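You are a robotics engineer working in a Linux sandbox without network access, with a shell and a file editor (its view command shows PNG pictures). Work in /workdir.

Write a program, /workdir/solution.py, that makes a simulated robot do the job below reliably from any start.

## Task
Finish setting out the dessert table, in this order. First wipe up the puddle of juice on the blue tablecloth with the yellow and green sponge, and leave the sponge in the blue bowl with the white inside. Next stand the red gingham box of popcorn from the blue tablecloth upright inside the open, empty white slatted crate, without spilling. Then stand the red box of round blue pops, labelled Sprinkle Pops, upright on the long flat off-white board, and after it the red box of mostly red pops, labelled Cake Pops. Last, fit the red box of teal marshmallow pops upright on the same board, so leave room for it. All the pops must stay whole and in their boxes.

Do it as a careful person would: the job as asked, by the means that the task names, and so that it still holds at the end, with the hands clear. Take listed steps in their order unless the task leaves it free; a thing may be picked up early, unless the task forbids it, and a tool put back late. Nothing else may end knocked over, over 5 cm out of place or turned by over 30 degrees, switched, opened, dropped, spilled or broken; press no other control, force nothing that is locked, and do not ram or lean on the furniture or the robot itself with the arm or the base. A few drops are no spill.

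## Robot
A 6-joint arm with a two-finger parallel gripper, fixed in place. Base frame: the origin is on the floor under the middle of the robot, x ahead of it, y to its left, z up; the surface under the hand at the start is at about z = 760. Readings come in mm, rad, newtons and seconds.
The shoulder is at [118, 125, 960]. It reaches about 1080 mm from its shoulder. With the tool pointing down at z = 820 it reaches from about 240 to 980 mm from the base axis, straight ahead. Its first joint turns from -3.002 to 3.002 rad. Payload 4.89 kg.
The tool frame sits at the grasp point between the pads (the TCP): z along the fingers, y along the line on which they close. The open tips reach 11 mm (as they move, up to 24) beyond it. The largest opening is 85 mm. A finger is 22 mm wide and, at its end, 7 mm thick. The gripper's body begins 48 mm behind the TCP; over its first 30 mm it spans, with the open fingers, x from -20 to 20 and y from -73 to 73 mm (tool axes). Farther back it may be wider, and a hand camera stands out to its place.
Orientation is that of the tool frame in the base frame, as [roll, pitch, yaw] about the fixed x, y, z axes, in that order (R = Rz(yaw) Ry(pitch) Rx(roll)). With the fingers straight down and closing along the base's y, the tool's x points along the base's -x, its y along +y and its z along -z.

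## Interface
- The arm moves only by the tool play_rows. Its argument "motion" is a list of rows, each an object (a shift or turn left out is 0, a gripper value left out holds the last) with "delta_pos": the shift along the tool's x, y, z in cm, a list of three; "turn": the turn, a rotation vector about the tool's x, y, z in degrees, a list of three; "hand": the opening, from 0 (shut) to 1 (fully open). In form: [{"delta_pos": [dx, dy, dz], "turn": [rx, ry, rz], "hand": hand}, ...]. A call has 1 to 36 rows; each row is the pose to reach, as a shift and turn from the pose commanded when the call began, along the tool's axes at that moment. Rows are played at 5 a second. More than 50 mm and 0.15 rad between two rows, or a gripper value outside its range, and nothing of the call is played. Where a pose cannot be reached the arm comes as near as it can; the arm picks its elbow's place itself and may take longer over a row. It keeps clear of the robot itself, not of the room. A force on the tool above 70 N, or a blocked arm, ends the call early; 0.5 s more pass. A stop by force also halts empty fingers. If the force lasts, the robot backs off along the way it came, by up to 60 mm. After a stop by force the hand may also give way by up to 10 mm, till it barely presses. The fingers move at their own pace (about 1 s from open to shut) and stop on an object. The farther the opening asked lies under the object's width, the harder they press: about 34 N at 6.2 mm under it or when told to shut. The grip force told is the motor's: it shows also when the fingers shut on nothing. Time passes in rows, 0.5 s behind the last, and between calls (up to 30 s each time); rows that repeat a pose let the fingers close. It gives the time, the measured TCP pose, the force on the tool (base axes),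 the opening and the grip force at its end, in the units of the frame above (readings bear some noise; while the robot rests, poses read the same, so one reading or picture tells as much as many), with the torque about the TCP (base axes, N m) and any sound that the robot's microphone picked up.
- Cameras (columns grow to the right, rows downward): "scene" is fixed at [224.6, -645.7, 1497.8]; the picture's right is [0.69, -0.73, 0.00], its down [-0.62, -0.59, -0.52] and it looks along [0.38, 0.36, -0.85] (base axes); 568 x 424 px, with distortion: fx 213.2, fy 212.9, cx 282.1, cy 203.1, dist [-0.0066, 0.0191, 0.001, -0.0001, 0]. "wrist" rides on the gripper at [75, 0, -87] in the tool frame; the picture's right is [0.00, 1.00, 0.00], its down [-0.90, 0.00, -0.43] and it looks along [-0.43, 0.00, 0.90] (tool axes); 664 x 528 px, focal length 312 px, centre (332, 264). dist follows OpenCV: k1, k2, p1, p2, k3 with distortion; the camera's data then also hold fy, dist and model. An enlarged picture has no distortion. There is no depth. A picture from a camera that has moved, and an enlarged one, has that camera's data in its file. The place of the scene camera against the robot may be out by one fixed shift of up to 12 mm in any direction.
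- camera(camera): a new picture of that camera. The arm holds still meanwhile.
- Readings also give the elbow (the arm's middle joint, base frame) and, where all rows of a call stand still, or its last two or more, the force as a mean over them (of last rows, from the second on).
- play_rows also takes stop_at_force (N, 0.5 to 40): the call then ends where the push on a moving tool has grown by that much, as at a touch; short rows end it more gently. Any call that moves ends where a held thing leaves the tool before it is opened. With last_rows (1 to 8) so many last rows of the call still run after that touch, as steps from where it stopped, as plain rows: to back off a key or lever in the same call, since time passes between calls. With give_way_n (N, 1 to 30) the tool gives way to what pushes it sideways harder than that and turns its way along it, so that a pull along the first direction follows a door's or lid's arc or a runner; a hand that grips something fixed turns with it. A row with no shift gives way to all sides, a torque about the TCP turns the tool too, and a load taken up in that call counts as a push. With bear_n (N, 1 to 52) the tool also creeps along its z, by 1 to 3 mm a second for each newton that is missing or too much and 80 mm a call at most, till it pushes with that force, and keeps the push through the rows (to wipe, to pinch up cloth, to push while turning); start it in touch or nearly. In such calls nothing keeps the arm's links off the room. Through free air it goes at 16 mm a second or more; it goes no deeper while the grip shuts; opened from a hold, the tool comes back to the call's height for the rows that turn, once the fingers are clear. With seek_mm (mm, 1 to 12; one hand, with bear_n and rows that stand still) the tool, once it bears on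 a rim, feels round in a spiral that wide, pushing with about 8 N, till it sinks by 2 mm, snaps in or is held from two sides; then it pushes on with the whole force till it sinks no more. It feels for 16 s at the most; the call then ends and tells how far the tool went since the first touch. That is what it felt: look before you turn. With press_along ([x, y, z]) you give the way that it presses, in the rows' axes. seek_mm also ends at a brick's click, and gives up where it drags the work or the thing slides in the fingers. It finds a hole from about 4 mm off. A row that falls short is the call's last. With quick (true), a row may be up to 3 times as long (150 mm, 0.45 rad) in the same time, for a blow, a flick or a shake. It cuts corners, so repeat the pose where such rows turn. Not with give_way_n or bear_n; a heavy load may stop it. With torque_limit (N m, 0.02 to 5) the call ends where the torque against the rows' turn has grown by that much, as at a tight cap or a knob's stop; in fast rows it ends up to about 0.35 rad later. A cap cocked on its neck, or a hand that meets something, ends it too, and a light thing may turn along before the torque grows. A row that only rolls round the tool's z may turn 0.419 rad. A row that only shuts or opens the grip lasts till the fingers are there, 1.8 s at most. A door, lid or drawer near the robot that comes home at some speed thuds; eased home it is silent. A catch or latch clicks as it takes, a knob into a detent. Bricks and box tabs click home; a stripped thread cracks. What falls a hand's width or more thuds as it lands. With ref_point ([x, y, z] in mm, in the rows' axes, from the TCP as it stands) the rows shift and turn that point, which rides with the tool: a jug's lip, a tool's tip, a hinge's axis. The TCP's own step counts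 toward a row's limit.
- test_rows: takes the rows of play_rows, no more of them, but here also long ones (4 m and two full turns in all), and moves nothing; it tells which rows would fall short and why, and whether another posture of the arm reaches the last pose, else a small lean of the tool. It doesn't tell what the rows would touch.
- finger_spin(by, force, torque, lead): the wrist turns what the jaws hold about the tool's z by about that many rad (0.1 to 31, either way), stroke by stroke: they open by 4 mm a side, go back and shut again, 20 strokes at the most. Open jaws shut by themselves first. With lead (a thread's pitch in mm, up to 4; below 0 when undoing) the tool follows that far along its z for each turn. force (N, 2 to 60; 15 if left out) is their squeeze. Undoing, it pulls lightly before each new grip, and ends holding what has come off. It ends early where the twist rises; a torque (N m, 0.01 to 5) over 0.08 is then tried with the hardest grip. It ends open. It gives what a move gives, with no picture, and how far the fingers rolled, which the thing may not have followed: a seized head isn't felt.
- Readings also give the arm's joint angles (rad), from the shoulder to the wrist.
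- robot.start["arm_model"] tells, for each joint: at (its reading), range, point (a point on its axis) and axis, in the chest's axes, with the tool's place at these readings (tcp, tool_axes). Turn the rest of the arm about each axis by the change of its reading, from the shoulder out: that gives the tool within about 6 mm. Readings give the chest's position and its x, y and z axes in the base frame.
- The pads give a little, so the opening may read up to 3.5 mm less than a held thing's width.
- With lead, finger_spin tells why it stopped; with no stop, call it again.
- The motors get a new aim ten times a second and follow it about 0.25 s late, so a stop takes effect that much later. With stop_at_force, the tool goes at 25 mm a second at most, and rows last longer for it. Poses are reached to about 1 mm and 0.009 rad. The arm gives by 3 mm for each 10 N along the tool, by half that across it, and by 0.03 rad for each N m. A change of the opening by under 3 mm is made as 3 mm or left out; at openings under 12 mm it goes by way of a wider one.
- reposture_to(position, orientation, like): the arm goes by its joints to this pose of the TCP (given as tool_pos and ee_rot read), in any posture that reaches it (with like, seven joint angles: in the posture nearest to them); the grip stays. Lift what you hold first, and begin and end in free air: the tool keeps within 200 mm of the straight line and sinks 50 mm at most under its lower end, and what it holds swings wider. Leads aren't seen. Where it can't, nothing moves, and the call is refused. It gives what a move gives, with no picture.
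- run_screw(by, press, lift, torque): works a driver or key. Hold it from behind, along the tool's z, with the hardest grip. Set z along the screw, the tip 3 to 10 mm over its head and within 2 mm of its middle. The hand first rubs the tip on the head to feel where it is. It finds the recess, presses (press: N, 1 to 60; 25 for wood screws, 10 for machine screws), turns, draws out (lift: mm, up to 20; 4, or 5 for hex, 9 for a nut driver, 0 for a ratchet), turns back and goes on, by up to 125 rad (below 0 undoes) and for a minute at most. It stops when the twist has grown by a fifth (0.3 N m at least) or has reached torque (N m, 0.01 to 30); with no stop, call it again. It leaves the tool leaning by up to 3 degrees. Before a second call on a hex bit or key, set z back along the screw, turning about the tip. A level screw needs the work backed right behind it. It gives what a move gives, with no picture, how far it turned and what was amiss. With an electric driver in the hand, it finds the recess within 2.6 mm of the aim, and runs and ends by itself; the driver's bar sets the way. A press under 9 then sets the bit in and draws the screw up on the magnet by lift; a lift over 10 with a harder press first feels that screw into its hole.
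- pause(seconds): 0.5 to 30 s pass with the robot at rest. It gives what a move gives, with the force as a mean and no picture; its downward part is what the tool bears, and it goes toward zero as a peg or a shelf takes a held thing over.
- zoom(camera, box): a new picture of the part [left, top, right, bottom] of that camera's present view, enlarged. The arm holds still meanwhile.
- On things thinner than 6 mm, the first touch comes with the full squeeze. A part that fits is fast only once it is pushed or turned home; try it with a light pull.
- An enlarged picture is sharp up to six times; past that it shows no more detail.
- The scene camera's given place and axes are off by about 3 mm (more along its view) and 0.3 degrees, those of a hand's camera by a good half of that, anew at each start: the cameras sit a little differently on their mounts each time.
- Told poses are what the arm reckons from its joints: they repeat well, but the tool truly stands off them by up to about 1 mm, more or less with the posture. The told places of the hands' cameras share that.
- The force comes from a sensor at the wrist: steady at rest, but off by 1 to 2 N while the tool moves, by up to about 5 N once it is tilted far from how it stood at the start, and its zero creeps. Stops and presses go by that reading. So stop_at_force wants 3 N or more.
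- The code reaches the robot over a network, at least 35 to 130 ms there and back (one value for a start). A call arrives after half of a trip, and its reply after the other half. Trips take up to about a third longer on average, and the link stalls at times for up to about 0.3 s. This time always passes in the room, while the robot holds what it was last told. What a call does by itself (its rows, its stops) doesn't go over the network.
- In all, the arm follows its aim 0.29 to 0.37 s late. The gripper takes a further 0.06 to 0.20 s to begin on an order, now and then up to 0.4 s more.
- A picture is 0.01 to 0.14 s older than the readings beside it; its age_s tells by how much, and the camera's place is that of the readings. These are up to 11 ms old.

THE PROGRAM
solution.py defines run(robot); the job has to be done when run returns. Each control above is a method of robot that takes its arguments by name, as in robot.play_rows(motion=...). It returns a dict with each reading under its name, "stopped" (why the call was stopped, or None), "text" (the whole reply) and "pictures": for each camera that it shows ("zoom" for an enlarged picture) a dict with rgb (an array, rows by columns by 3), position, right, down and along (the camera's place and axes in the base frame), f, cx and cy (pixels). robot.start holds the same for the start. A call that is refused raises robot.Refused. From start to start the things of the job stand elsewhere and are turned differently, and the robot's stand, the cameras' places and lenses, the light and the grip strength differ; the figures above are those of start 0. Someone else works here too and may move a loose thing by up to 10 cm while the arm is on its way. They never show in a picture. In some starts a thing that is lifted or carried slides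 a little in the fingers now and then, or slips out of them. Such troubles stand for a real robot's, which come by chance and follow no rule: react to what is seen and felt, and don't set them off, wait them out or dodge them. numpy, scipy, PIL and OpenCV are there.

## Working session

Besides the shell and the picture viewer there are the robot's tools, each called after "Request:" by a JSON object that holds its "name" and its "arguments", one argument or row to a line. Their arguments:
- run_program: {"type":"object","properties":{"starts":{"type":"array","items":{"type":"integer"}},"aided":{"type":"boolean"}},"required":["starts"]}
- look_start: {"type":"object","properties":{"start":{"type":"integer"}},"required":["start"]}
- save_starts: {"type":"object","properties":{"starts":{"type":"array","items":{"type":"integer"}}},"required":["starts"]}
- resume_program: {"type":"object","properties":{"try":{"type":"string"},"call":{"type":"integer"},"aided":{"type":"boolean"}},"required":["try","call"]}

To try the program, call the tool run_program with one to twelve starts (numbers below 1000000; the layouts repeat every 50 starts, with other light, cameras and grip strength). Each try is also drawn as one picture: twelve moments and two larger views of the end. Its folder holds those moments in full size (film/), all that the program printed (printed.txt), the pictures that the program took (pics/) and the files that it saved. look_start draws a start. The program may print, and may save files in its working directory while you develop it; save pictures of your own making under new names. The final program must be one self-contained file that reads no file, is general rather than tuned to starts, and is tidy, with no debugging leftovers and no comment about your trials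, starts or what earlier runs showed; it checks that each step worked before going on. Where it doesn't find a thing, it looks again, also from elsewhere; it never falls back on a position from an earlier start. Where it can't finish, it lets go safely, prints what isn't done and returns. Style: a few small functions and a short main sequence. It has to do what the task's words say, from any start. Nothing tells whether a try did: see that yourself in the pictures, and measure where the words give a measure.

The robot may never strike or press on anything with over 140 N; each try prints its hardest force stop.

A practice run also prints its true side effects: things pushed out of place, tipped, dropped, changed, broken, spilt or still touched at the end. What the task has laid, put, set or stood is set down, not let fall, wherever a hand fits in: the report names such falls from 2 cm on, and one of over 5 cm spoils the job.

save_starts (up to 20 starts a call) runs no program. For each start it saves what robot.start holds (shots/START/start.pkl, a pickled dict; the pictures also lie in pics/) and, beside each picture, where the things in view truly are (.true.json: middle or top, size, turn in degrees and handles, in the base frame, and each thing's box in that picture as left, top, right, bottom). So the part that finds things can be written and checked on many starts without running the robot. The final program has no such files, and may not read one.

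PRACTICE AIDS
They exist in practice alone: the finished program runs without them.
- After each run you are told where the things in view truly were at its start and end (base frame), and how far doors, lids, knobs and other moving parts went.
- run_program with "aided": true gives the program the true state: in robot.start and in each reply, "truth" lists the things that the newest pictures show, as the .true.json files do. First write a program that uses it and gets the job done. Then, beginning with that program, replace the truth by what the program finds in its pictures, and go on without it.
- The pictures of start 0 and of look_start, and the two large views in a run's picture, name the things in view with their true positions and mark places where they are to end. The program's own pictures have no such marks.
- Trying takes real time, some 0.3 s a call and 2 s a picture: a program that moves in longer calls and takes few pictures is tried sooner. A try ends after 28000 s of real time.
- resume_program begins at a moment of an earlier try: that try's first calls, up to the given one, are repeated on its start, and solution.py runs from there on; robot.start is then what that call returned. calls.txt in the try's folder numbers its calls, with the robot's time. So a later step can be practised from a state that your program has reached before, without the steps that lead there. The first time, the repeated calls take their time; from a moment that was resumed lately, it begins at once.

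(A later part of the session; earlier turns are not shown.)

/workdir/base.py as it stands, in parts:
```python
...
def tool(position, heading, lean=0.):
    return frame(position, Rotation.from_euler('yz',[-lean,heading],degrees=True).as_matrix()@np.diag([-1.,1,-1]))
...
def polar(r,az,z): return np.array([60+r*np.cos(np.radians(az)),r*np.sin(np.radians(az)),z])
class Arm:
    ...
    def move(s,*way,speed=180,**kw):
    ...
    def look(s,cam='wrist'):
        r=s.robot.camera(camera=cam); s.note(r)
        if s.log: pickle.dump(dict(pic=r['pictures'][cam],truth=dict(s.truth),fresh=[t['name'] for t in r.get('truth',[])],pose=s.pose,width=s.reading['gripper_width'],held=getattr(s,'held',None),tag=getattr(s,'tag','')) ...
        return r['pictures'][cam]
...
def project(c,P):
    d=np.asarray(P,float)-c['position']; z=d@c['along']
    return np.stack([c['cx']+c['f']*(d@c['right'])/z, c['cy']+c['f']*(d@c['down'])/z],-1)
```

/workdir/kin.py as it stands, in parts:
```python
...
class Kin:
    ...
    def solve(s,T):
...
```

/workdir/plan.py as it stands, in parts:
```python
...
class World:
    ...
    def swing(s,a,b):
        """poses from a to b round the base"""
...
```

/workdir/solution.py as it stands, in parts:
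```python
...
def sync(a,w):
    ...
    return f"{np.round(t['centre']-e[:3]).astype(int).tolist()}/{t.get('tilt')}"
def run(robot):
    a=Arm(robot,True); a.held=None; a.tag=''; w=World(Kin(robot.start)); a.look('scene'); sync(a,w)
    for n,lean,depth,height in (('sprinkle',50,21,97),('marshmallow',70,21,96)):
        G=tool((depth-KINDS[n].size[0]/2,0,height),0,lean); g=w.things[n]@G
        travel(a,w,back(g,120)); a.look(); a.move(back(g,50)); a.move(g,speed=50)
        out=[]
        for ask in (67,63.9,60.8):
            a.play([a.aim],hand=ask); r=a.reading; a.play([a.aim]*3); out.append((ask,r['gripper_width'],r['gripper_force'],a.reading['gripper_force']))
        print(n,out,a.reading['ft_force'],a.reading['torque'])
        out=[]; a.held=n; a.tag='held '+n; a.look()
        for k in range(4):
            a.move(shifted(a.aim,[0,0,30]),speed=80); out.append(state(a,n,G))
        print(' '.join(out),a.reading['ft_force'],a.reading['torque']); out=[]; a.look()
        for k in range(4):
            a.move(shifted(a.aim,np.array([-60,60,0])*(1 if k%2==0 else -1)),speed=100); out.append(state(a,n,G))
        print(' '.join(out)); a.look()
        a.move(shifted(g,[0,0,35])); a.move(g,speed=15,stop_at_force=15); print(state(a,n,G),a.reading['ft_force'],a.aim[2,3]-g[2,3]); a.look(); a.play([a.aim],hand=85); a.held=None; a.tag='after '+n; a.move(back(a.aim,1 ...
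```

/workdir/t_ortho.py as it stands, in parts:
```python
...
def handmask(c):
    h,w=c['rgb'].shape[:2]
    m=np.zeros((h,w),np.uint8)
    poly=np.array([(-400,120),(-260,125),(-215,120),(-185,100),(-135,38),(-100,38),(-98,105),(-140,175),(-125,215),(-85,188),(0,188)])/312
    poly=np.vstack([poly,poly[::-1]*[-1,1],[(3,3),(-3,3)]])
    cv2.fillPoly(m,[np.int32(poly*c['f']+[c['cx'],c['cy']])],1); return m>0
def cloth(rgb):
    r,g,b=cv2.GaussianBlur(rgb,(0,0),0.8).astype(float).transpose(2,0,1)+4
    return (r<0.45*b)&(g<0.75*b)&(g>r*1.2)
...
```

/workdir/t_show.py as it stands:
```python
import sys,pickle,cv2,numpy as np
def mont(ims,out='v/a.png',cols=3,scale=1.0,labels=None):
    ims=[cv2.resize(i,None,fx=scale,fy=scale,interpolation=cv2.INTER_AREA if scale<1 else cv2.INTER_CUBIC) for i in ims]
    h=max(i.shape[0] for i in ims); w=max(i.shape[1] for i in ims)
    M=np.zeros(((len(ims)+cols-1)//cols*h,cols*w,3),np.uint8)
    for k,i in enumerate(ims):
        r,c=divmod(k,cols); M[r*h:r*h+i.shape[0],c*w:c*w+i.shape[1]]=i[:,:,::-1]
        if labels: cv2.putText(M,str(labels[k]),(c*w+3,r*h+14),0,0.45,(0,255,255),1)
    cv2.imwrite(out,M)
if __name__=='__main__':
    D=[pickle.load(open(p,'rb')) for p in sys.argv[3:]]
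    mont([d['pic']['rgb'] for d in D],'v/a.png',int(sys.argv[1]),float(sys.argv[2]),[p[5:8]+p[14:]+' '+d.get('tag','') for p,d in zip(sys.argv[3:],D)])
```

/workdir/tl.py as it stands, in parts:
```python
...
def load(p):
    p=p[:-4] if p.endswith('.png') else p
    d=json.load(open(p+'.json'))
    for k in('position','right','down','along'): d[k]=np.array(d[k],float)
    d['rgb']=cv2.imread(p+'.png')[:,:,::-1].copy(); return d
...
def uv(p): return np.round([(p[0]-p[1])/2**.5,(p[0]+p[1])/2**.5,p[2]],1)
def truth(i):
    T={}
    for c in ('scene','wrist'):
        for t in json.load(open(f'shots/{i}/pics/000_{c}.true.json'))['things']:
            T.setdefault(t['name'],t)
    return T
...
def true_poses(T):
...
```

View /workdir/v/a.png

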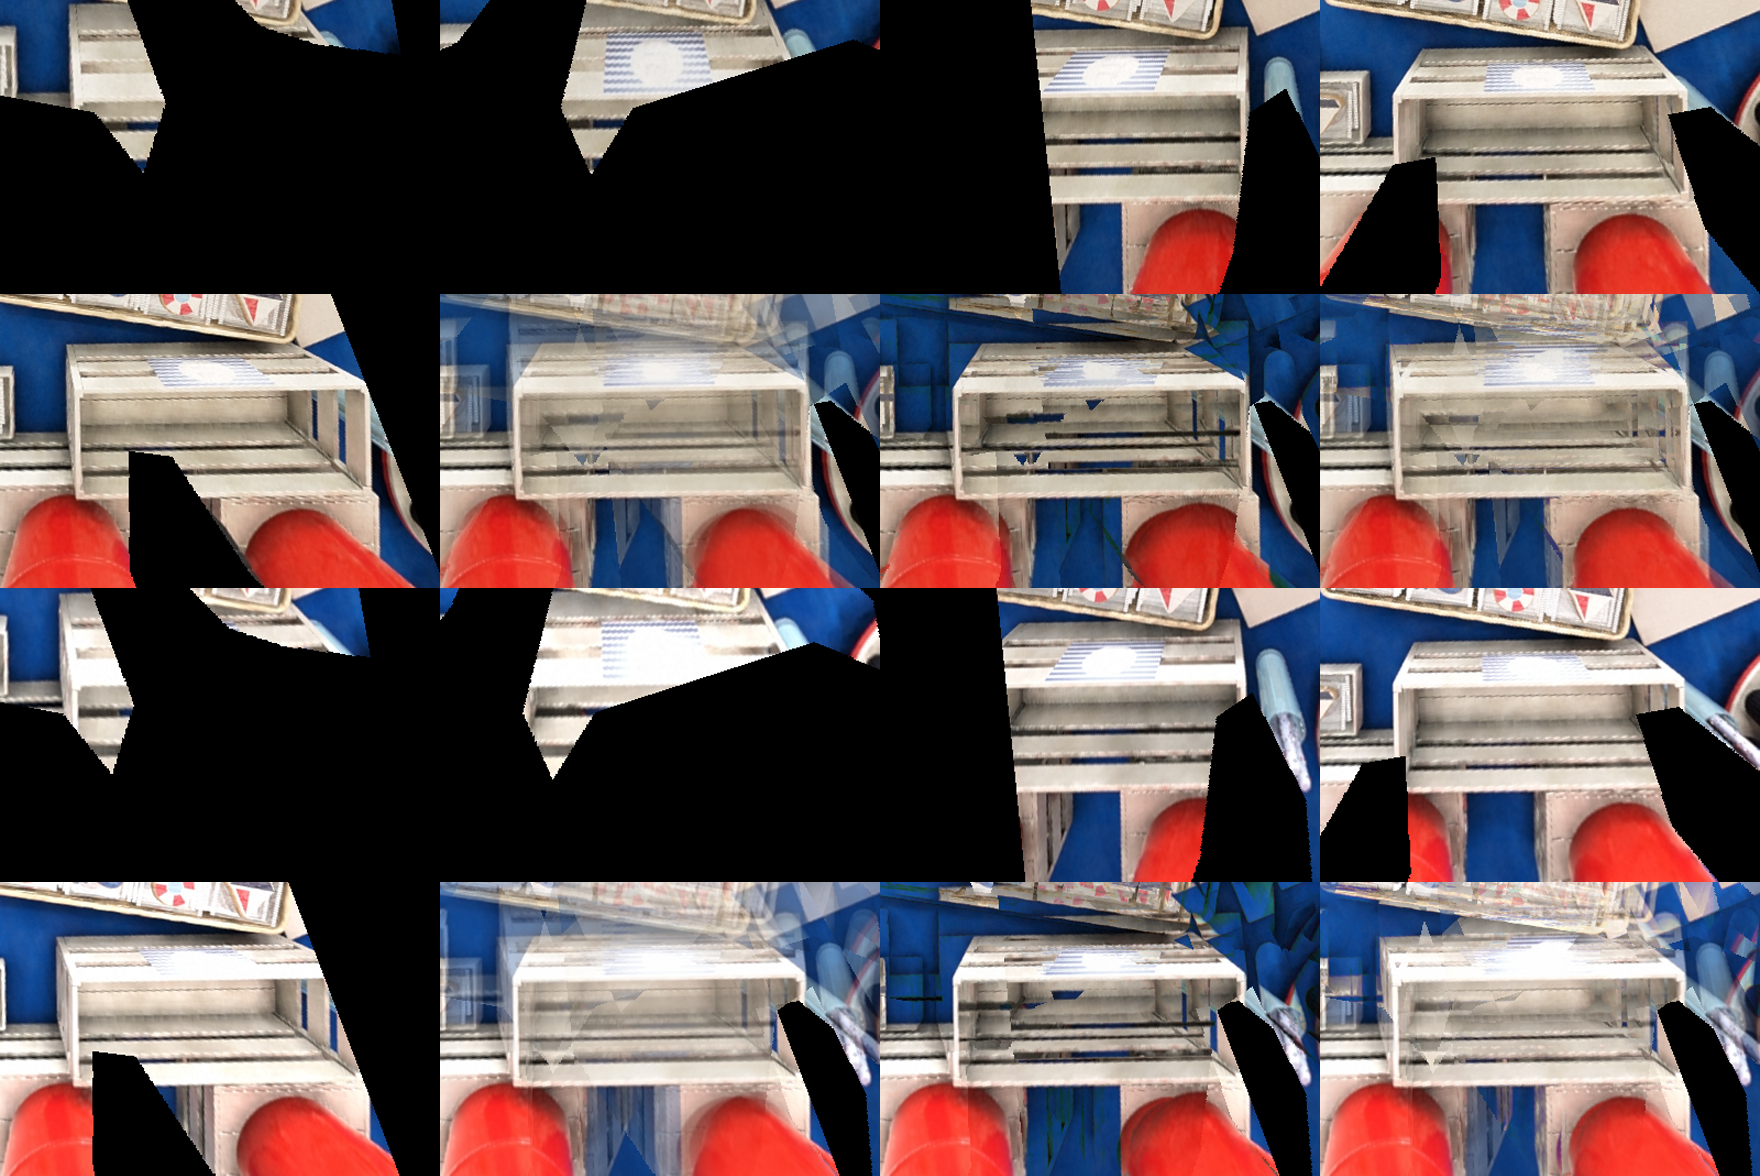

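```bash
cd /workdir; python - <<'E'
from plan import *
st=pickle.load(open('shots/0/start.pkl','rb')); k=Kin(st); print(vars(k)); print(st.keys(), st['pictures']['wrist'].keys())
for r,z,lean,dh in ((800,1180,-25,180),(850,1180,-25,180),(880,1150,-30,180),(850,1200,-30,170),(850,1200,-30,190),(800,1220,-25,180),(400,1220,-25,0),(450,1220,-5,0),(740,1220,5,0)):
    T=tool(polar(r,-45,z),-45+dh,lean); q,room,P,rad=k.solve(T[None]); print(r,z,lean,dh,q.round(2),room.round(), (T@[75,0,-87,1]).round())
E
python - <<'E'
import sys; sys.path.insert(0,'/workdir')
import os; os.chdir('/workdir')
from tl import *
seen={}
for i in range(50):
    if i in(18,): continue
    T=truth(i)
    for n,t in T.items():
        if n not in seen: seen[n]=(i,t)
for n,(i,t) in seen.items():
    c=t.get('centre',t.get('top',t.get('middle')))
    if c is not None and 'pop' not in n.split()[-1]: print(n,i,uv(c).tolist(),t.get('size'))
E
```

```text
{'base': array([5.990e+01, 1.000e-01, 9.599e+02]), 'upper': np.float64(425.0120129218291), 'fore': np.float64(391.94694617833443), 'side': np.float64(134.01493), 'wrist': np.float64(99.93769588100827), 'hand': np.float64(242.0727899999999), 'range': array([[-2.96706,  2.96706],
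       [-1.65806,  1.95477],
       [ 0.03491,  2.86234],
       [-1.15192,  4.76475],
       [-2.96706,  2.96706],
       [-3.05433,  3.05433]])}
dict_keys(['stopped', 'text', 'time', 'tool_pos', 'ee_rot', 'ft_force', 'torque', 'gripper_width', 'gripper_force', 'joint angles', 'elbow', 'chest position', 'chest axes', 'pictures', 'arm_model']) dict_keys(['position', 'right', 'down', 'along', 'f', 'cx', 'cy', 'age_s', 'rgb'])
800 1180 -25 180 [[-0.98  0.5   1.01  1.94  1.49  2.97]] [18.] [ 6.480e+02 -5.880e+02  1.291e+03  1.000e+00]
850 1180 -25 180 [[-0.97  0.65  0.77  1.85  1.49  2.98]] [15.] [ 6.830e+02 -6.230e+02  1.291e+03  1.000e+00]
880 1150 -30 180 [[-0.96  0.69  0.83  2.03  1.48  2.99]] [13.] [ 6.970e+02 -6.370e+02  1.263e+03  1.000e+00]
850 1200 -30 170 [[-0.94  0.61  0.83  1.96  1.58 -3.13]] [-14.] [ 6.730e+02 -6.190e+02  1.313e+03  1.000e+00]
850 1200 -30 190 [[-1.    0.61  0.83  1.92  1.38  2.8 ]] [51.] [ 6.790e+02 -6.130e+02  1.313e+03  1.000e+00]
800 1220 -25 180 [[-0.98  0.51  0.89  1.83  1.49  2.97]] [18.] [ 6.480e+02 -5.880e+02  1.331e+03  1.000e+00]
400 1220 -25 0 [[-1.06  0.03  1.29  0.9   1.68 -0.25]] [149.] [ 3.210e+02 -2.610e+02  1.331e+03  1.000e+00]
450 1220 -5 0 [[-1.07 -0.07  1.42  1.27  1.6  -0.29]] [150.] [ 3.310e+02 -2.710e+02  1.313e+03  1.000e+00]
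740 1220 5 0 [[-0.97  0.61  0.59  1.28  1.55 -0.19]] [35.] [ 5.25e+02 -4.65e+02  1.30e+03  1.00e+00]
sponge 0 [354.3, -60.1, 776.0] None
gingham popcorn box 0 [355.7, -290.6, 842.0] [106.0, 61.0, 165.0]
right popcorn crate 0 [996.3, -180.3, 766.0] [375.0, 134.0]
sprinkle pop box 0 [719.8, 149.9, 816.0] [106.0, 70.0, 112.0]
long white board 0 [958.8, 227.7, 764.0] [370.0, 116.0, 9.0]
cake pop box 0 [669.6, 330.2, 816.0] [111.0, 70.0, 112.0]
marshmallow pop box 0 [569.9, 0.0, 816.0] [111.0, 70.0, 112.0]
spare bowl 1 [405.9, 466.7, 768.0] [88.0, 88.0]
serving bowl 2 [398.1, 579.1, 810.0] [250.0, 246.0, 100.0]
wrapped lifebuoy biscuit 14 [694.4, -336.6, 831.0] [104.0, 80.0, 18.0]
striped menu card 20 [678.1, -253.9, 799.0] [175.0, 100.0, 1.0]
```

```bash
cd /workdir; python - <<'E'
s=open('solution.py').read()
i=s.index('def run(robot):')
s=s[:i]+'''def run(robot):
    a=Arm(robot,True); a.held=None; a.tag='survey'; w=World(Kin(robot.start)); sync(a,w)
    a.look('scene'); a.move(tool(polar(400,0,1220),0,-25),speed=250); a.look()
    phi=a.truth['long white board']['yaw']+90
    for r_,z_,dh,l_,d in [(450,1220,0,-5,x) for x in(-35,-5,25,55)]+[(830,1200,190,-28,x) for x in(32,12,-8,-28)]:
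        a.move(*w.swing(a.aim,tool(polar(r_,phi+d,z_),phi+d+dh,l_))[1:],speed=250); x=a.look()
'''
open('solution.py','w').write(s)
E
```

```text
(no output)
```

Request:
{"name": "run_program", "arguments": {
  "starts": [68,106,128,159,105,49,14,103],
  "aided": true
}}

```text
start 68: the program ran to its end; ended at 25 s after 19 calls; force stops 0; side effects: sponge was laid on the spill, not wiped over it; picture: runs/013_start68/film.png
truly, at the start (base frame, mm): sponge middle [453.0, 60.0, 776.0]; spare bowl top [422.0, 647.0, 768.0], turned -88.0 degrees; gingham popcorn box middle [342.0, -260.0, 842.0], turned 74.0 degrees; sprinkle pop box middle [720.0, 200.0, 816.0], turned -90.0 degrees; long white board middle [959.0, 277.0, 764.0], turned -90.0 degrees; cake pop box middle [670.0, 380.0, 816.0], turned -90.0 degrees; marshmallow pop box middle [570.0, 50.0, 816.0], turned -90.0 degrees; marshmallow pop middle [585.0, 13.0, 865.0], turned -91.0 degrees; marshmallow pop middle [556.0, 1.0, 864.0], turned -89.0 degrees; marshmallow pop middle [586.0, 35.0, 868.0], turned -90.0 degrees; marshmallow pop middle [556.0, 25.0, 859.0], turned -89.0 degrees; marshmallow pop middle [556.0, 47.0, 865.0], turned -90.0 degrees; marshmallow pop middle [586.0, 58.0, 866.0], turned -90.0 degrees; marshmallow pop middle [556.0, 70.0, 864.0], turned -90.0 degrees; marshmallow pop middle [585.0, 81.0, 862.0], turned -89.0 degrees; marshmallow pop middle [556.0, 94.0, 859.0], turned -91.0 degrees
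truly, at the end (base frame, mm): sponge middle [453.0, 60.0, 776.0]; spare bowl top [422.0, 647.0, 768.0], turned -88.0 degrees; gingham popcorn box middle [342.0, -260.0, 842.0], turned 74.0 degrees; right popcorn crate top [996.0, -131.0, 766.0], turned -112.0 degrees; sprinkle pop box middle [720.0, 200.0, 816.0], turned -90.0 degrees; long white board middle [959.0, 277.0, 764.0], turned -90.0 degrees; cake pop box middle [670.0, 380.0, 816.0], turned -90.0 degrees; marshmallow pop box middle [570.0, 50.0, 816.0], turned -90.0 degrees; right medium pinwheel vanes middle [1057.0, -379.0, 1193.0], turned to 0.0 degrees (shut 0.0, open 360.0); shredded paper tuft middle [1006.0, -424.0, 1006.0], turned -112.0 degrees; medium pink pinwheel middle [1084.0, -390.0, 1048.0], turned -112.0 degrees; right small pinwheel vanes middle [945.0, -681.0, 1161.0], turned to 0.0 degrees (shut 0.0, open 360.0); shredded paper tuft middle [1052.0, -312.0, 1006.0], turned -112.0 degrees; shredded paper tuft middle [952.0, -633.0, 983.0], turned -118.0 degrees; shredded paper tuft middle [1119.0, -470.0, 1006.0], turned -112.0 degrees; small blue pinwheel middle [970.0, -694.0, 1032.0], turned -118.0 degrees
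truly, parts that move: right medium pinwheel vanes turns from 0 (shut) to 360 (open) degrees: 0 at the start, 0 to 0 on the way, 0 at the end; right large pinwheel vanes turns from 0 (shut) to 360 (open) degrees: -0 at the start, -0 to -0 on the way, -0 at the end; right small pinwheel vanes turns from 0 (shut) to 360 (open) degrees: 0 at the start, 0 to 0 on the way, 0 at the end

start 106: the program ran to its end; ended at 29 s after 19 calls; force stops 0; side effects: sponge was laid on the spill, not wiped over it; picture: runs/013_start106/film.png
truly, at the start (base frame, mm): sponge middle [407.0, -337.0, 776.0]; spare bowl top [686.0, -7.0, 768.0], turned -135.0 degrees; gingham popcorn box middle [286.0, -472.0, 842.0], turned -139.0 degrees; sprinkle pop box middle [615.0, -474.0, 816.0], turned -135.0 degrees; long white board middle [839.0, -588.0, 764.0], turned -135.0 degrees; cake pop box middle [707.0, -311.0, 816.0], turned -135.0 degrees; marshmallow pop box middle [403.0, -474.0, 816.0], turned -135.0 degrees; marshmallow pop middle [358.0, -498.0, 864.0], turned -134.0 degrees; marshmallow pop middle [391.0, -465.0, 865.0], turned -135.0 degrees; marshmallow pop middle [376.0, -481.0, 859.0], turned -134.0 degrees; marshmallow pop middle [407.0, -449.0, 864.0], turned -135.0 degrees; marshmallow pop middle [404.0, -495.0, 868.0], turned -135.0 degrees; marshmallow pop middle [388.0, -511.0, 865.0], turned -136.0 degrees; marshmallow pop middle [420.0, -479.0, 866.0], turned -135.0 degrees; marshmallow pop middle [425.0, -433.0, 859.0], turned -136.0 degrees; marshmallow pop middle [436.0, -462.0, 862.0], turned -134.0 degrees
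truly, at the end (base frame, mm): sponge middle [407.0, -337.0, 776.0]; spare bowl top [686.0, -7.0, 768.0], turned -135.0 degrees; gingham popcorn box middle [286.0, -472.0, 842.0], turned -139.0 degrees; right popcorn crate top [576.0, -903.0, 766.0], turned -157.0 degrees; sprinkle pop box middle [615.0, -474.0, 816.0], turned -135.0 degrees; long white board middle [839.0, -588.0, 764.0], turned -135.0 degrees; cake pop box middle [707.0, -311.0, 816.0], turned -135.0 degrees; marshmallow pop box middle [403.0, -474.0, 816.0], turned -135.0 degrees; right medium pinwheel vanes middle [444.0, -1121.0, 1193.0], turned to 0.0 degrees (shut 0.0, open 360.0); wrapped lifebuoy biscuit middle [253.0, -800.0, 831.0], turned -164.0 degrees; wrapped whale biscuit middle [367.0, -770.0, 831.0], turned -164.0 degrees; wrapped lifebuoy biscuit middle [254.0, -800.0, 813.0], turned -167.0 degrees; wrapped whale biscuit middle [367.0, -770.0, 813.0], turned -164.0 degrees; shredded paper tuft middle [376.0, -1118.0, 1006.0], turned -157.0 degrees; shredded paper tuft middle [488.0, -1070.0, 1006.0], turned -157.0 degrees; marshmallow pop middle [388.0, -511.0, 865.0], turned -136.0 degrees
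truly, parts that move: right medium pinwheel vanes turns from 0 (shut) to 360 (open) degrees: 0 at the start, 0 to 0 on the way, 0 at the end

start 128: the program ran to its end; ended at 27 s after 19 calls; force stops 0; side effects: sponge was laid on the spill, not wiped over it; picture: runs/013_start128/film.png
truly, at the start (base frame, mm): sponge middle [479.0, -295.0, 776.0]; spare bowl top [615.0, 34.0, 768.0], turned -135.0 degrees; gingham popcorn box middle [98.0, -414.0, 842.0], turned 117.0 degrees; sprinkle pop box middle [615.0, -403.0, 816.0], turned -135.0 degrees; long white board middle [839.0, -517.0, 764.0], turned -135.0 degrees; cake pop box middle [707.0, -240.0, 816.0], turned -135.0 degrees; marshmallow pop box middle [403.0, -403.0, 816.0], turned -135.0 degrees; marshmallow pop middle [407.0, -378.0, 864.0], turned -135.0 degrees; marshmallow pop middle [425.0, -362.0, 859.0], turned -136.0 degrees; marshmallow pop middle [391.0, -395.0, 865.0], turned -135.0 degrees; marshmallow pop middle [436.0, -392.0, 862.0], turned -134.0 degrees; marshmallow pop middle [420.0, -408.0, 866.0], turned -135.0 degrees; marshmallow pop middle [404.0, -425.0, 868.0], turned -135.0 degrees; marshmallow pop middle [376.0, -411.0, 859.0], turned -134.0 degrees; marshmallow pop middle [359.0, -428.0, 864.0], turned -134.0 degrees; marshmallow pop middle [388.0, -440.0, 865.0], turned -136.0 degrees
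truly, at the end (base frame, mm): sponge middle [479.0, -295.0, 776.0]; spare bowl top [615.0, 34.0, 768.0], turned -135.0 degrees; gingham popcorn box middle [98.0, -414.0, 842.0], turned 117.0 degrees; right popcorn crate top [577.0, -832.0, 766.0], turned -157.0 degrees; sprinkle pop box middle [615.0, -403.0, 816.0], turned -135.0 degrees; long white board middle [839.0, -517.0, 764.0], turned -135.0 degrees; cake pop box middle [707.0, -240.0, 816.0], turned -135.0 degrees; marshmallow pop box middle [403.0, -403.0, 816.0], turned -135.0 degrees; right medium pinwheel vanes middle [444.0, -1051.0, 1193.0], turned to 0.0 degrees (shut 0.0, open 360.0); shredded paper tuft middle [376.0, -1047.0, 1006.0], turned -157.0 degrees; shredded paper tuft middle [488.0, -999.0, 1006.0], turned -157.0 degrees; wrapped lifebuoy biscuit middle [253.0, -729.0, 831.0], turned -164.0 degrees; wrapped whale biscuit middle [368.0, -699.0, 831.0], turned -164.0 degrees; wrapped lifebuoy biscuit middle [254.0, -729.0, 813.0], turned -167.0 degrees; wrapped whale biscuit middle [367.0, -699.0, 813.0], turned -164.0 degrees; wrapped sailboat biscuit middle [254.0, -730.0, 795.0], turned -168.0 degrees
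truly, parts that move: right large pinwheel vanes turns from 0 (shut) to 360 (open) degrees: -0 at the start, -0 to -0 on the way, -0 at the end; right medium pinwheel vanes turns from 0 (shut) to 360 (open) degrees: 0 at the start, 0 to 0 on the way, 0 at the end

start 159: the program ran to its end; ended at 27 s after 19 calls; force stops 0; side effects: sponge was laid on the spill, not wiped over it; picture: runs/013_start159/film.png
truly, at the start (base frame, mm): sponge middle [274.0, -392.0, 776.0]; spare bowl top [658.0, 91.0, 768.0], turned -142.0 degrees; gingham popcorn box middle [180.0, -455.0, 842.0], turned -46.0 degrees; right popcorn crate top [577.0, -832.0, 766.0], turned -157.0 degrees; sprinkle pop box middle [615.0, -403.0, 816.0], turned -135.0 degrees; long white board middle [839.0, -517.0, 764.0], turned -135.0 degrees; cake pop box middle [707.0, -240.0, 816.0], turned -135.0 degrees; marshmallow pop box middle [403.0, -403.0, 816.0], turned -135.0 degrees; blue sprinkle cake pop middle [697.0, -274.0, 863.0], turned -136.0 degrees; red cake pop middle [700.0, -227.0, 855.0], turned -135.0 degrees; red cake pop middle [722.0, -249.0, 864.0], turned -135.0 degrees; blue sprinkle cake pop middle [663.0, -388.0, 875.0], turned -134.0 degrees; red cake pop middle [730.0, -197.0, 861.0], turned -136.0 degrees; chocolate cake pop middle [609.0, -389.0, 860.0], turned -135.0 degrees; blue sprinkle cake pop middle [642.0, -409.0, 874.0], turned -135.0 degrees; red cake pop middle [747.0, -224.0, 862.0], turned -134.0 degrees
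truly, at the end (base frame, mm): sponge middle [274.0, -392.0, 776.0]; spare bowl top [658.0, 91.0, 768.0], turned -142.0 degrees; gingham popcorn box middle [180.0, -455.0, 842.0], turned -46.0 degrees; right popcorn crate top [577.0, -832.0, 766.0], turned -157.0 degrees; sprinkle pop box middle [615.0, -403.0, 816.0], turned -135.0 degrees; long white board middle [839.0, -517.0, 764.0], turned -135.0 degrees; cake pop box middle [707.0, -240.0, 816.0], turned -135.0 degrees; marshmallow pop box middle [403.0, -403.0, 816.0], turned -135.0 degrees; shredded paper tuft middle [376.0, -1047.0, 1006.0], turned -157.0 degrees; shredded paper tuft middle [488.0, -999.0, 1006.0], turned -157.0 degrees; wrapped lifebuoy biscuit middle [253.0, -729.0, 831.0], turned -164.0 degrees; wrapped whale biscuit middle [368.0, -699.0, 831.0], turned -164.0 degrees; wrapped lifebuoy biscuit middle [254.0, -729.0, 813.0], turned -167.0 degrees; wrapped whale biscuit middle [367.0, -699.0, 813.0], turned -164.0 degrees; wrapped sailboat biscuit middle [254.0, -730.0, 795.0], turned -168.0 degrees; wrapped lifebuoy biscuit middle [367.0, -703.0, 795.0], turned -168.0 degrees

start 105: the program ran to its end; ended at 27 s after 19 calls; force stops 0; side effects: sponge was laid on the spill, not wiped over it; picture: runs/013_start105/film.png
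truly, at the start (base frame, mm): sponge middle [262.0, -352.0, 776.0]; spare bowl top [648.0, 88.0, 768.0], turned -45.0 degrees; gingham popcorn box middle [108.0, -439.0, 842.0], turned -60.0 degrees; sprinkle pop box middle [651.0, -368.0, 816.0], turned -135.0 degrees; long white board middle [874.0, -482.0, 764.0], turned -135.0 degrees; cake pop box middle [743.0, -205.0, 816.0], turned -135.0 degrees; marshmallow pop box middle [438.0, -368.0, 816.0], turned -135.0 degrees; serving bowl middle [648.0, 88.0, 810.0], turned -45.0 degrees; marshmallow pop middle [460.0, -327.0, 859.0], turned -136.0 degrees; red cake pop middle [736.0, -192.0, 855.0], turned -135.0 degrees; red cake pop middle [765.0, -162.0, 861.0], turned -136.0 degrees; marshmallow pop middle [443.0, -343.0, 864.0], turned -135.0 degrees; blue sprinkle cake pop middle [732.0, -239.0, 863.0], turned -136.0 degrees; red cake pop middle [757.0, -214.0, 864.0], turned -135.0 degrees; marshmallow pop middle [471.0, -356.0, 862.0], turned -134.0 degrees; red cake pop middle [782.0, -188.0, 862.0], turned -134.0 degrees
truly, at the end (base frame, mm): sponge middle [262.0, -352.0, 776.0]; spare bowl top [648.0, 88.0, 768.0], turned -45.0 degrees; gingham popcorn box middle [108.0, -439.0, 842.0], turned -60.0 degrees; right popcorn crate top [612.0, -797.0, 766.0], turned -157.0 degrees; sprinkle pop box middle [651.0, -368.0, 816.0], turned -135.0 degrees; long white board middle [874.0, -482.0, 764.0], turned -135.0 degrees; cake pop box middle [743.0, -205.0, 816.0], turned -135.0 degrees; marshmallow pop box middle [438.0, -368.0, 816.0], turned -135.0 degrees; right medium pinwheel vanes middle [479.0, -1015.0, 1193.0], turned to 0.0 degrees (shut 0.0, open 360.0); shredded paper tuft middle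 [412.0, -1011.0, 1006.0], turned -157.0 degrees; shredded paper tuft middle [523.0, -964.0, 1006.0], turned -157.0 degrees; right small pinwheel vanes middle [187.0, -1150.0, 1161.0], turned to 0.0 degrees (shut 0.0, open 360.0); wrapped lifebuoy biscuit middle [288.0, -694.0, 831.0], turned -164.0 degrees; wrapped lifebuoy biscuit middle [289.0, -694.0, 813.0], turned -167.0 degrees; shredded paper tuft middle [459.0, -1123.0, 1006.0], turned -157.0 degrees; wrapped whale biscuit middle [403.0, -664.0, 831.0], turned -164.0 degrees
truly, parts that move: right large pinwheel vanes turns from 0 (shut) to 360 (open) degrees: -0 at the start, -0 to -0 on the way, -0 at the end; right medium pinwheel vanes turns from 0 (shut) to 360 (open) degrees: 0 at the start, 0 to 0 on the way, 0 at the end; right small pinwheel vanes turns from 0 (shut) to 360 (open) degrees: 0 at the start, 0 to 0 on the way, 0 at the end

start 49: the program ran to its end; ended at 28 s after 19 calls; force stops 0; side effects: sponge was laid on the spill, not wiped over it; picture: runs/013_start49/film.png
truly, at the start (base frame, mm): sponge middle [137.0, -366.0, 776.0]; gingham popcorn box middle [108.0, -542.0, 842.0], turned 87.0 degrees; sprinkle pop box middle [615.0, -403.0, 816.0], turned -135.0 degrees; long white board middle [839.0, -518.0, 764.0], turned -135.0 degrees; cake pop box middle [707.0, -240.0, 816.0], turned -135.0 degrees; marshmallow pop box middle [403.0, -403.0, 816.0], turned -135.0 degrees; marshmallow pop middle [420.0, -408.0, 866.0], turned -135.0 degrees; marshmallow pop middle [407.0, -378.0, 864.0], turned -135.0 degrees; marshmallow pop middle [404.0, -425.0, 868.0], turned -135.0 degrees; marshmallow pop middle [391.0, -395.0, 865.0], turned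 -135.0 degrees; marshmallow pop middle [436.0, -392.0, 862.0], turned -134.0 degrees; marshmallow pop middle [425.0, -362.0, 859.0], turned -136.0 degrees; marshmallow pop middle [388.0, -440.0, 865.0], turned -136.0 degrees; marshmallow pop middle [376.0, -411.0, 859.0], turned -134.0 degrees; marshmallow pop middle [358.0, -428.0, 864.0], turned -134.0 degrees; blue sprinkle cake pop middle [585.0, -413.0, 864.0], turned -134.0 degrees
truly, at the end (base frame, mm): sponge middle [137.0, -366.0, 776.0]; gingham popcorn box middle [108.0, -542.0, 842.0], turned 87.0 degrees; right popcorn crate top [576.0, -833.0, 766.0], turned -157.0 degrees; sprinkle pop box middle [615.0, -403.0, 816.0], turned -135.0 degrees; long white board middle [839.0, -518.0, 764.0], turned -135.0 degrees; cake pop box middle [707.0, -240.0, 816.0], turned -135.0 degrees; marshmallow pop box middle [403.0, -403.0, 816.0], turned -135.0 degrees; right medium pinwheel vanes middle [444.0, -1051.0, 1193.0], turned to 0.0 degrees (shut 0.0, open 360.0); shredded paper tuft middle [376.0, -1047.0, 1006.0], turned -157.0 degrees; shredded paper tuft middle [488.0, -999.0, 1006.0], turned -157.0 degrees; medium pink pinwheel middle [455.0, -1078.0, 1048.0], turned -157.0 degrees; wrapped lifebuoy biscuit middle [253.0, -729.0, 831.0], turned -164.0 degrees; wrapped whale biscuit middle [367.0, -700.0, 831.0], turned -164.0 degrees; wrapped lifebuoy biscuit middle [254.0, -729.0, 813.0], turned -167.0 degrees; wrapped whale biscuit middle [367.0, -699.0, 813.0], turned -164.0 degrees; wrapped sailboat biscuit middle [254.0, -730.0, 795.0], turned -168.0 degrees
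truly, parts that move: right large pinwheel vanes turns from 0 (shut) to 360 (open) degrees: -0 at the start, -0 to -0 on the way, -0 at the end; right medium pinwheel vanes turns from 0 (shut) to 360 (open) degrees: 0 at the start, 0 to 0 on the way, 0 at the end

start 14: the program ran to its end; ended at 27 s after 19 calls; force stops 0; side effects: sponge was laid on the spill, not wiped over it; picture: runs/013_start14/film.png
truly, at the start (base frame, mm): sponge middle [360.0, -258.0, 776.0]; spare bowl top [677.0, 117.0, 768.0], turned -39.0 degrees; gingham popcorn box middle [28.0, -476.0, 842.0], turned -25.0 degrees; right popcorn crate top [577.0, -832.0, 766.0], turned -157.0 degrees; sprinkle pop box middle [615.0, -403.0, 816.0], turned -135.0 degrees; long white board middle [839.0, -517.0, 764.0], turned -135.0 degrees; cake pop box middle [707.0, -240.0, 816.0], turned -135.0 degrees; marshmallow pop box middle [403.0, -403.0, 816.0], turned -135.0 degrees; marshmallow pop middle [359.0, -428.0, 864.0], turned -134.0 degrees; marshmallow pop middle [388.0, -440.0, 865.0], turned -136.0 degrees; marshmallow pop middle [376.0, -411.0, 859.0], turned -134.0 degrees; marshmallow pop middle [404.0, -425.0, 868.0], turned -135.0 degrees; marshmallow pop middle [391.0, -395.0, 865.0], turned -135.0 degrees; wrapped lifebuoy biscuit middle [253.0, -729.0, 831.0], turned -164.0 degrees; marshmallow pop middle [420.0, -408.0, 866.0], turned -135.0 degrees; marshmallow pop middle [407.0, -378.0, 864.0], turned -135.0 degrees
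truly, at the end (base frame, mm): sponge middle [360.0, -258.0, 776.0]; spare bowl top [677.0, 117.0, 768.0], turned -39.0 degrees; gingham popcorn box middle [28.0, -476.0, 842.0], turned -25.0 degrees; right popcorn crate top [577.0, -832.0, 766.0], turned -157.0 degrees; sprinkle pop box middle [615.0, -403.0, 816.0], turned -135.0 degrees; long white board middle [839.0, -517.0, 764.0], turned -135.0 degrees; cake pop box middle [707.0, -240.0, 816.0], turned -135.0 degrees; marshmallow pop box middle [403.0, -403.0, 816.0], turned -135.0 degrees; shredded paper tuft middle [376.0, -1047.0, 1006.0], turned -157.0 degrees; shredded paper tuft middle [488.0, -999.0, 1006.0], turned -157.0 degrees; wrapped lifebuoy biscuit middle [253.0, -729.0, 831.0], turned -164.0 degrees; wrapped whale biscuit middle [368.0, -699.0, 831.0], turned -164.0 degrees; wrapped lifebuoy biscuit middle [254.0, -729.0, 813.0], turned -167.0 degrees; wrapped whale biscuit middle [367.0, -699.0, 813.0], turned -164.0 degrees; wrapped sailboat biscuit middle [254.0, -730.0, 795.0], turned -168.0 degrees; wrapped lifebuoy biscuit middle [367.0, -703.0, 795.0], turned -168.0 degrees

start 103: the program ran to its end; ended at 27 s after 19 calls; force stops 0; side effects: sponge was laid on the spill, not wiped over it; picture: runs/013_start103/film.png
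truly, at the start (base frame, mm): sponge middle [385.0, -204.0, 776.0]; spare bowl top [699.0, 116.0, 768.0], turned 44.0 degrees; gingham popcorn box middle [211.0, -300.0, 842.0], turned -38.0 degrees; sprinkle pop box middle [651.0, -368.0, 816.0], turned -135.0 degrees; long white board middle [874.0, -482.0, 764.0], turned -135.0 degrees; cake pop box middle [743.0, -205.0, 816.0], turned -135.0 degrees; marshmallow pop box middle [438.0, -368.0, 816.0], turned -135.0 degrees; red cake pop middle [736.0, -192.0, 855.0], turned -135.0 degrees; red cake pop middle [765.0, -162.0, 861.0], turned -136.0 degrees; blue sprinkle cake pop middle [732.0, -239.0, 863.0], turned -136.0 degrees; red cake pop middle [757.0, -214.0, 864.0], turned -135.0 degrees; red cake pop middle [782.0, -188.0, 862.0], turned -134.0 degrees; marshmallow pop middle [460.0, -327.0, 859.0], turned -136.0 degrees; marshmallow pop middle [443.0, -343.0, 864.0], turned -135.0 degrees; marshmallow pop middle [471.0, -356.0, 862.0], turned -134.0 degrees; chocolate cake pop middle [644.0, -354.0, 860.0], turned -135.0 degrees
truly, at the end (base frame, mm): sponge middle [385.0, -204.0, 776.0]; spare bowl top [699.0, 116.0, 768.0], turned 44.0 degrees; gingham popcorn box middle [211.0, -300.0, 842.0], turned -38.0 degrees; right popcorn crate top [612.0, -797.0, 766.0], turned -157.0 degrees; sprinkle pop box middle [651.0, -368.0, 816.0], turned -135.0 degrees; long white board middle [874.0, -482.0, 764.0], turned -135.0 degrees; cake pop box middle [743.0, -205.0, 816.0], turned -135.0 degrees; marshmallow pop box middle [438.0, -368.0, 816.0], turned -135.0 degrees; right medium pinwheel vanes middle [479.0, -1015.0, 1193.0], turned to 0.0 degrees (shut 0.0, open 360.0); shredded paper tuft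 middle [412.0, -1011.0, 1006.0], turned -157.0 degrees; shredded paper tuft middle [523.0, -964.0, 1006.0], turned -157.0 degrees; right small pinwheel vanes middle [187.0, -1150.0, 1161.0], turned to 0.0 degrees (shut 0.0, open 360.0); wrapped lifebuoy biscuit middle [288.0, -694.0, 831.0], turned -164.0 degrees; wrapped lifebuoy biscuit middle [289.0, -694.0, 813.0], turned -167.0 degrees; shredded paper tuft middle [459.0, -1123.0, 1006.0], turned -157.0 degrees; wrapped whale biscuit middle [403.0, -664.0, 831.0], turned -164.0 degrees
truly, parts that move: right large pinwheel vanes turns from 0 (shut) to 360 (open) degrees: -0 at the start, -0 to -0 on the way, -0 at the end; right medium pinwheel vanes turns from 0 (shut) to 360 (open) degrees: 0 at the start, 0 to 0 on the way, 0 at the end; right small pinwheel vanes turns from 0 (shut) to 360 (open) degrees: 0 at the start, 0 to 0 on the way, 0 at the end
```

```bash
cd /workdir; python t_show.py 5 0.55 runs/013_start{68,106,128,159}/d00{1,6,7,8,9}.pkl
```

```text
(no output)
```

View /workdir/v/a.png

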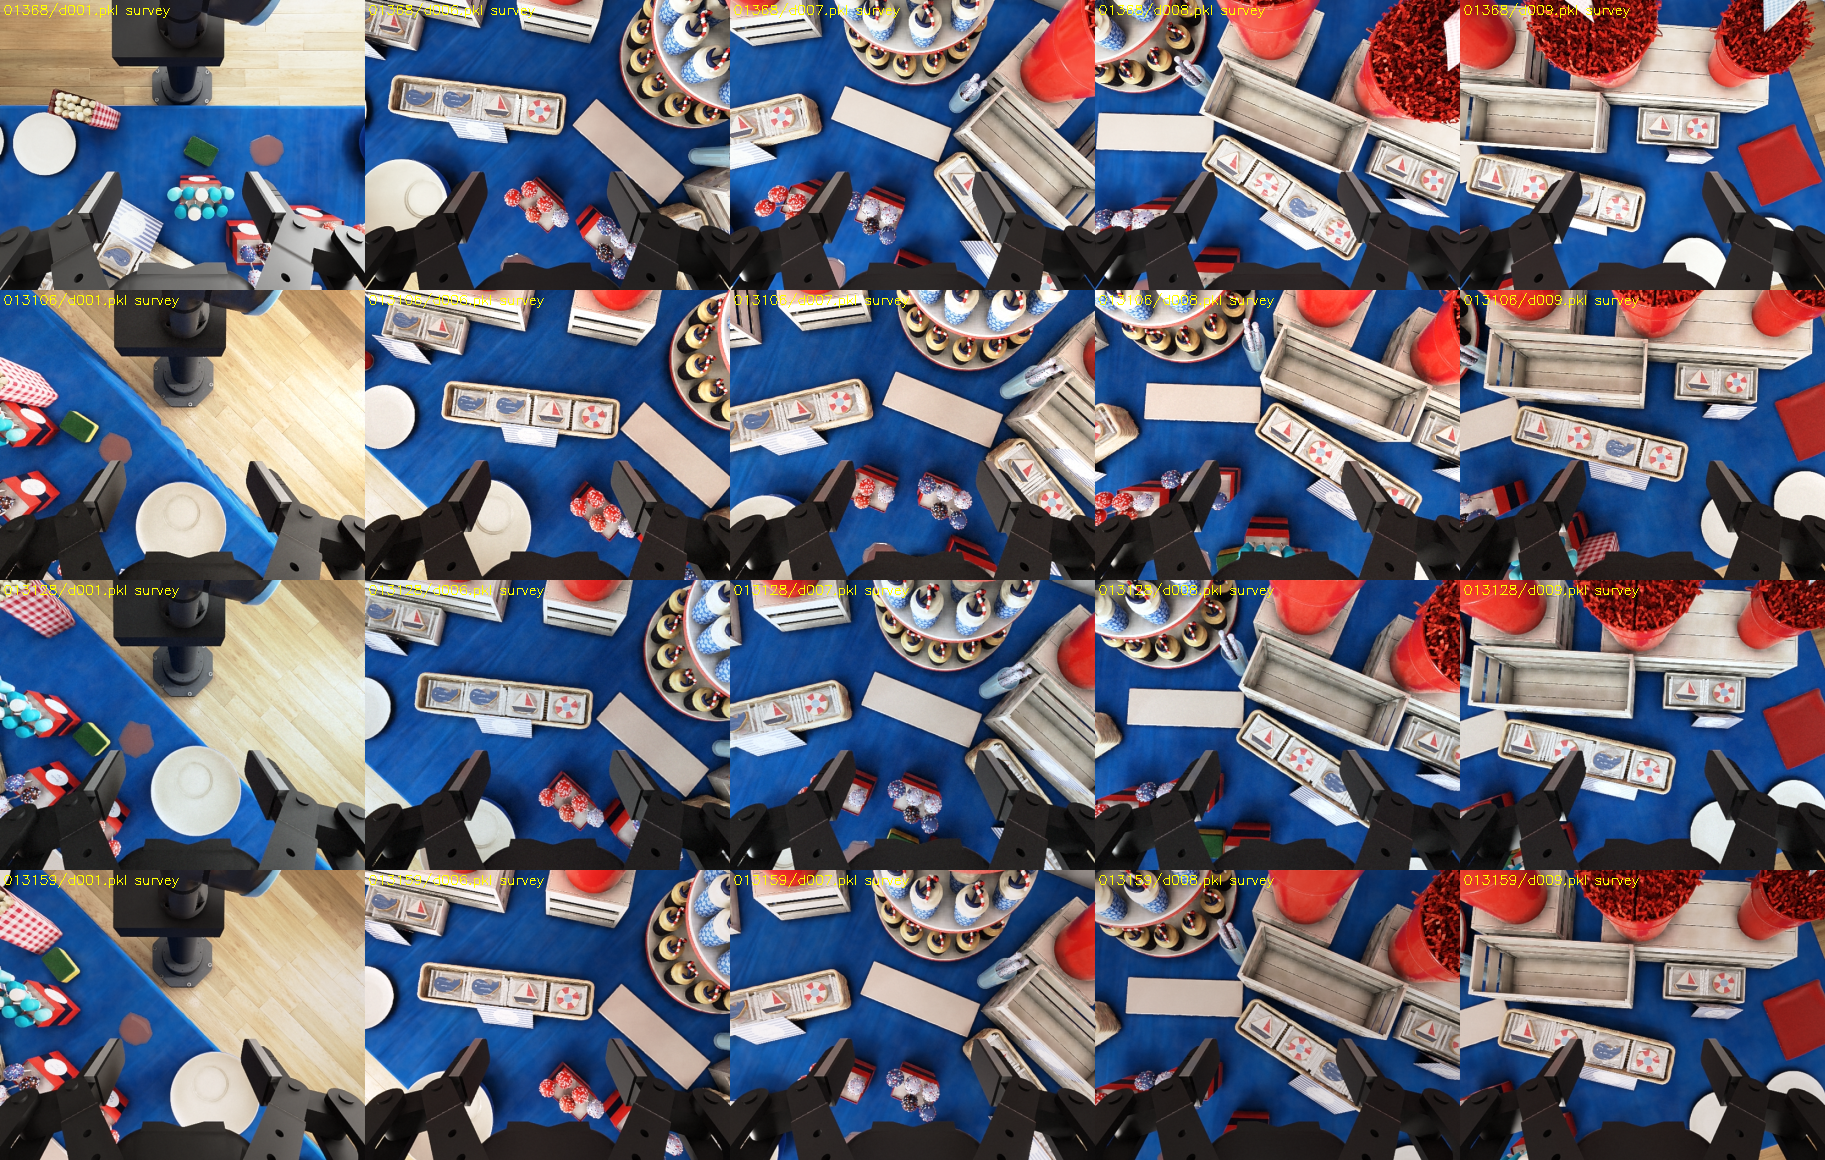

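```bash
cd /workdir; cat > t_face.py <<'E'
import pickle,glob,sys,numpy as np,cv2
from base import *
from tl import true_poses
from t_show import mont
ims=[]
def face(d,name,o,a,b):
    T=true_poses(d['truth'])[name]
    X,Y=np.meshgrid(np.arange(-70,70,.5),np.arange(190,-20,-.5))
    P=np.array(o)+X[...,None]*a+Y[...,None]*b
    P=P@T[:3,:3].T+T[:3,3]
    im=cv2.remap(d['pic']['rgb'],project(d['pic'],P).astype(np.float32),None,cv2.INTER_LINEAR)
    for z in range(0,190,20): cv2.line(im,(0,int((190-z)*2)),(12,int((190-z)*2)),(255,255,0)); cv2.putText(im,str(z),(14,int((190-z)*2)+4),0,.35,(255,255,0))
    for x in range(-60,70,10): cv2.line(im,(140+2*x,419),(140+2*x,395 if x else 385),(255,255,0))
    ims.append(im)
L=lambda r,k:pickle.load(open(f'runs/{r}/d{k:03d}.pkl','rb'))
face(L('010_start105',24),'sprinkle',(-53,0,0),[0,1,0],[0,0,1])
face(L('010_start105',38),'marshmallow',(-55.5,0,0),[0,1,0],[0,0,1])
face(L('013_start105',3),'marshmallow',(0,35,0),[1,0,0],[0,0,1])
face(L('013_start105',4),'cake',(0,35,0),[1,0,0],[0,0,1])
face(L('013_start105',3),'sprinkle',(0,35,0),[1,0,0],[0,0,1])
mont(ims,cols=5,scale=1.3)
# popcorn taper by carving
from t_ortho import cloth,handmask
from scipy.optimize import minimize
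data=[]
for r in glob.glob('runs/010_start*')+glob.glob('runs/013*'):
    for f in sorted(glob.glob(r+'/d*.pkl'))[1:]:
        d=pickle.load(open(f,'rb'))
        if d['tag'] in('survey','hover popcorn','near popcorn') and 'gingham popcorn box' in d['truth']:
            m=cv2.GaussianBlur((~cloth(d['pic']['rgb'])).astype(np.float32),(0,0),1); m[handmask(d['pic'])]=np.nan
            c=dict(d['pic']); del c['rgb']; data.append((c,m.astype(np.float16),true_poses(d['truth'])['popcorn']))
for z in (3,20,50,80,110,140,150,157,163):
    out=[]
    for ax in (0,1):
        s=np.arange(10,70,.5); prof=[]
        for c,m,T in data:
            for sg in(-1,1):
                P=np.zeros((len(s),3)); P[:,ax]=sg*s; P[:,2]=z
                W=P@T[:3,:3].T+T[:3,3]; v=cv2.remap(m.astype(np.float32),project(c,W).astype(np.float32)[None],None,cv2.INTER_LINEAR,borderValue=np.nan)[0]
                if np.isfinite(v).all() and v[0]>.9 and v[-1]<.1: prof.append(s[np.argmax(v<.5)])
        out.append(np.percentile(prof,[5,15,30]).tolist() if prof else None)
    print(z,out)
E
python -W ignore t_face.py
```

```text
3 [[54.025, 55.0, 55.5], [32.5, 33.5, 35.0]]
20 [[54.9, 56.5, 58.5], [33.5, 36.0, 38.8]]
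50 [[53.5, 55.5, 57.0], [34.4, 36.5, 41.0]]
80 [[53.275, 55.0, 57.65], [33.5, 36.5, 42.15]]
110 [[53.0, 54.0, 57.8], [32.475, 35.425, 38.5]]
140 [[52.85, 55.55, 56.5], [31.6, 33.4, 36.3]]
150 [[52.825, 54.475, 54.95], [30.65, 31.5, 35.0]]
157 [[52.75, 53.5, 54.0], [30.5, 31.025, 33.0]]
163 [[52.25, 52.5, 53.0], [29.65, 30.5, 31.0]]
```

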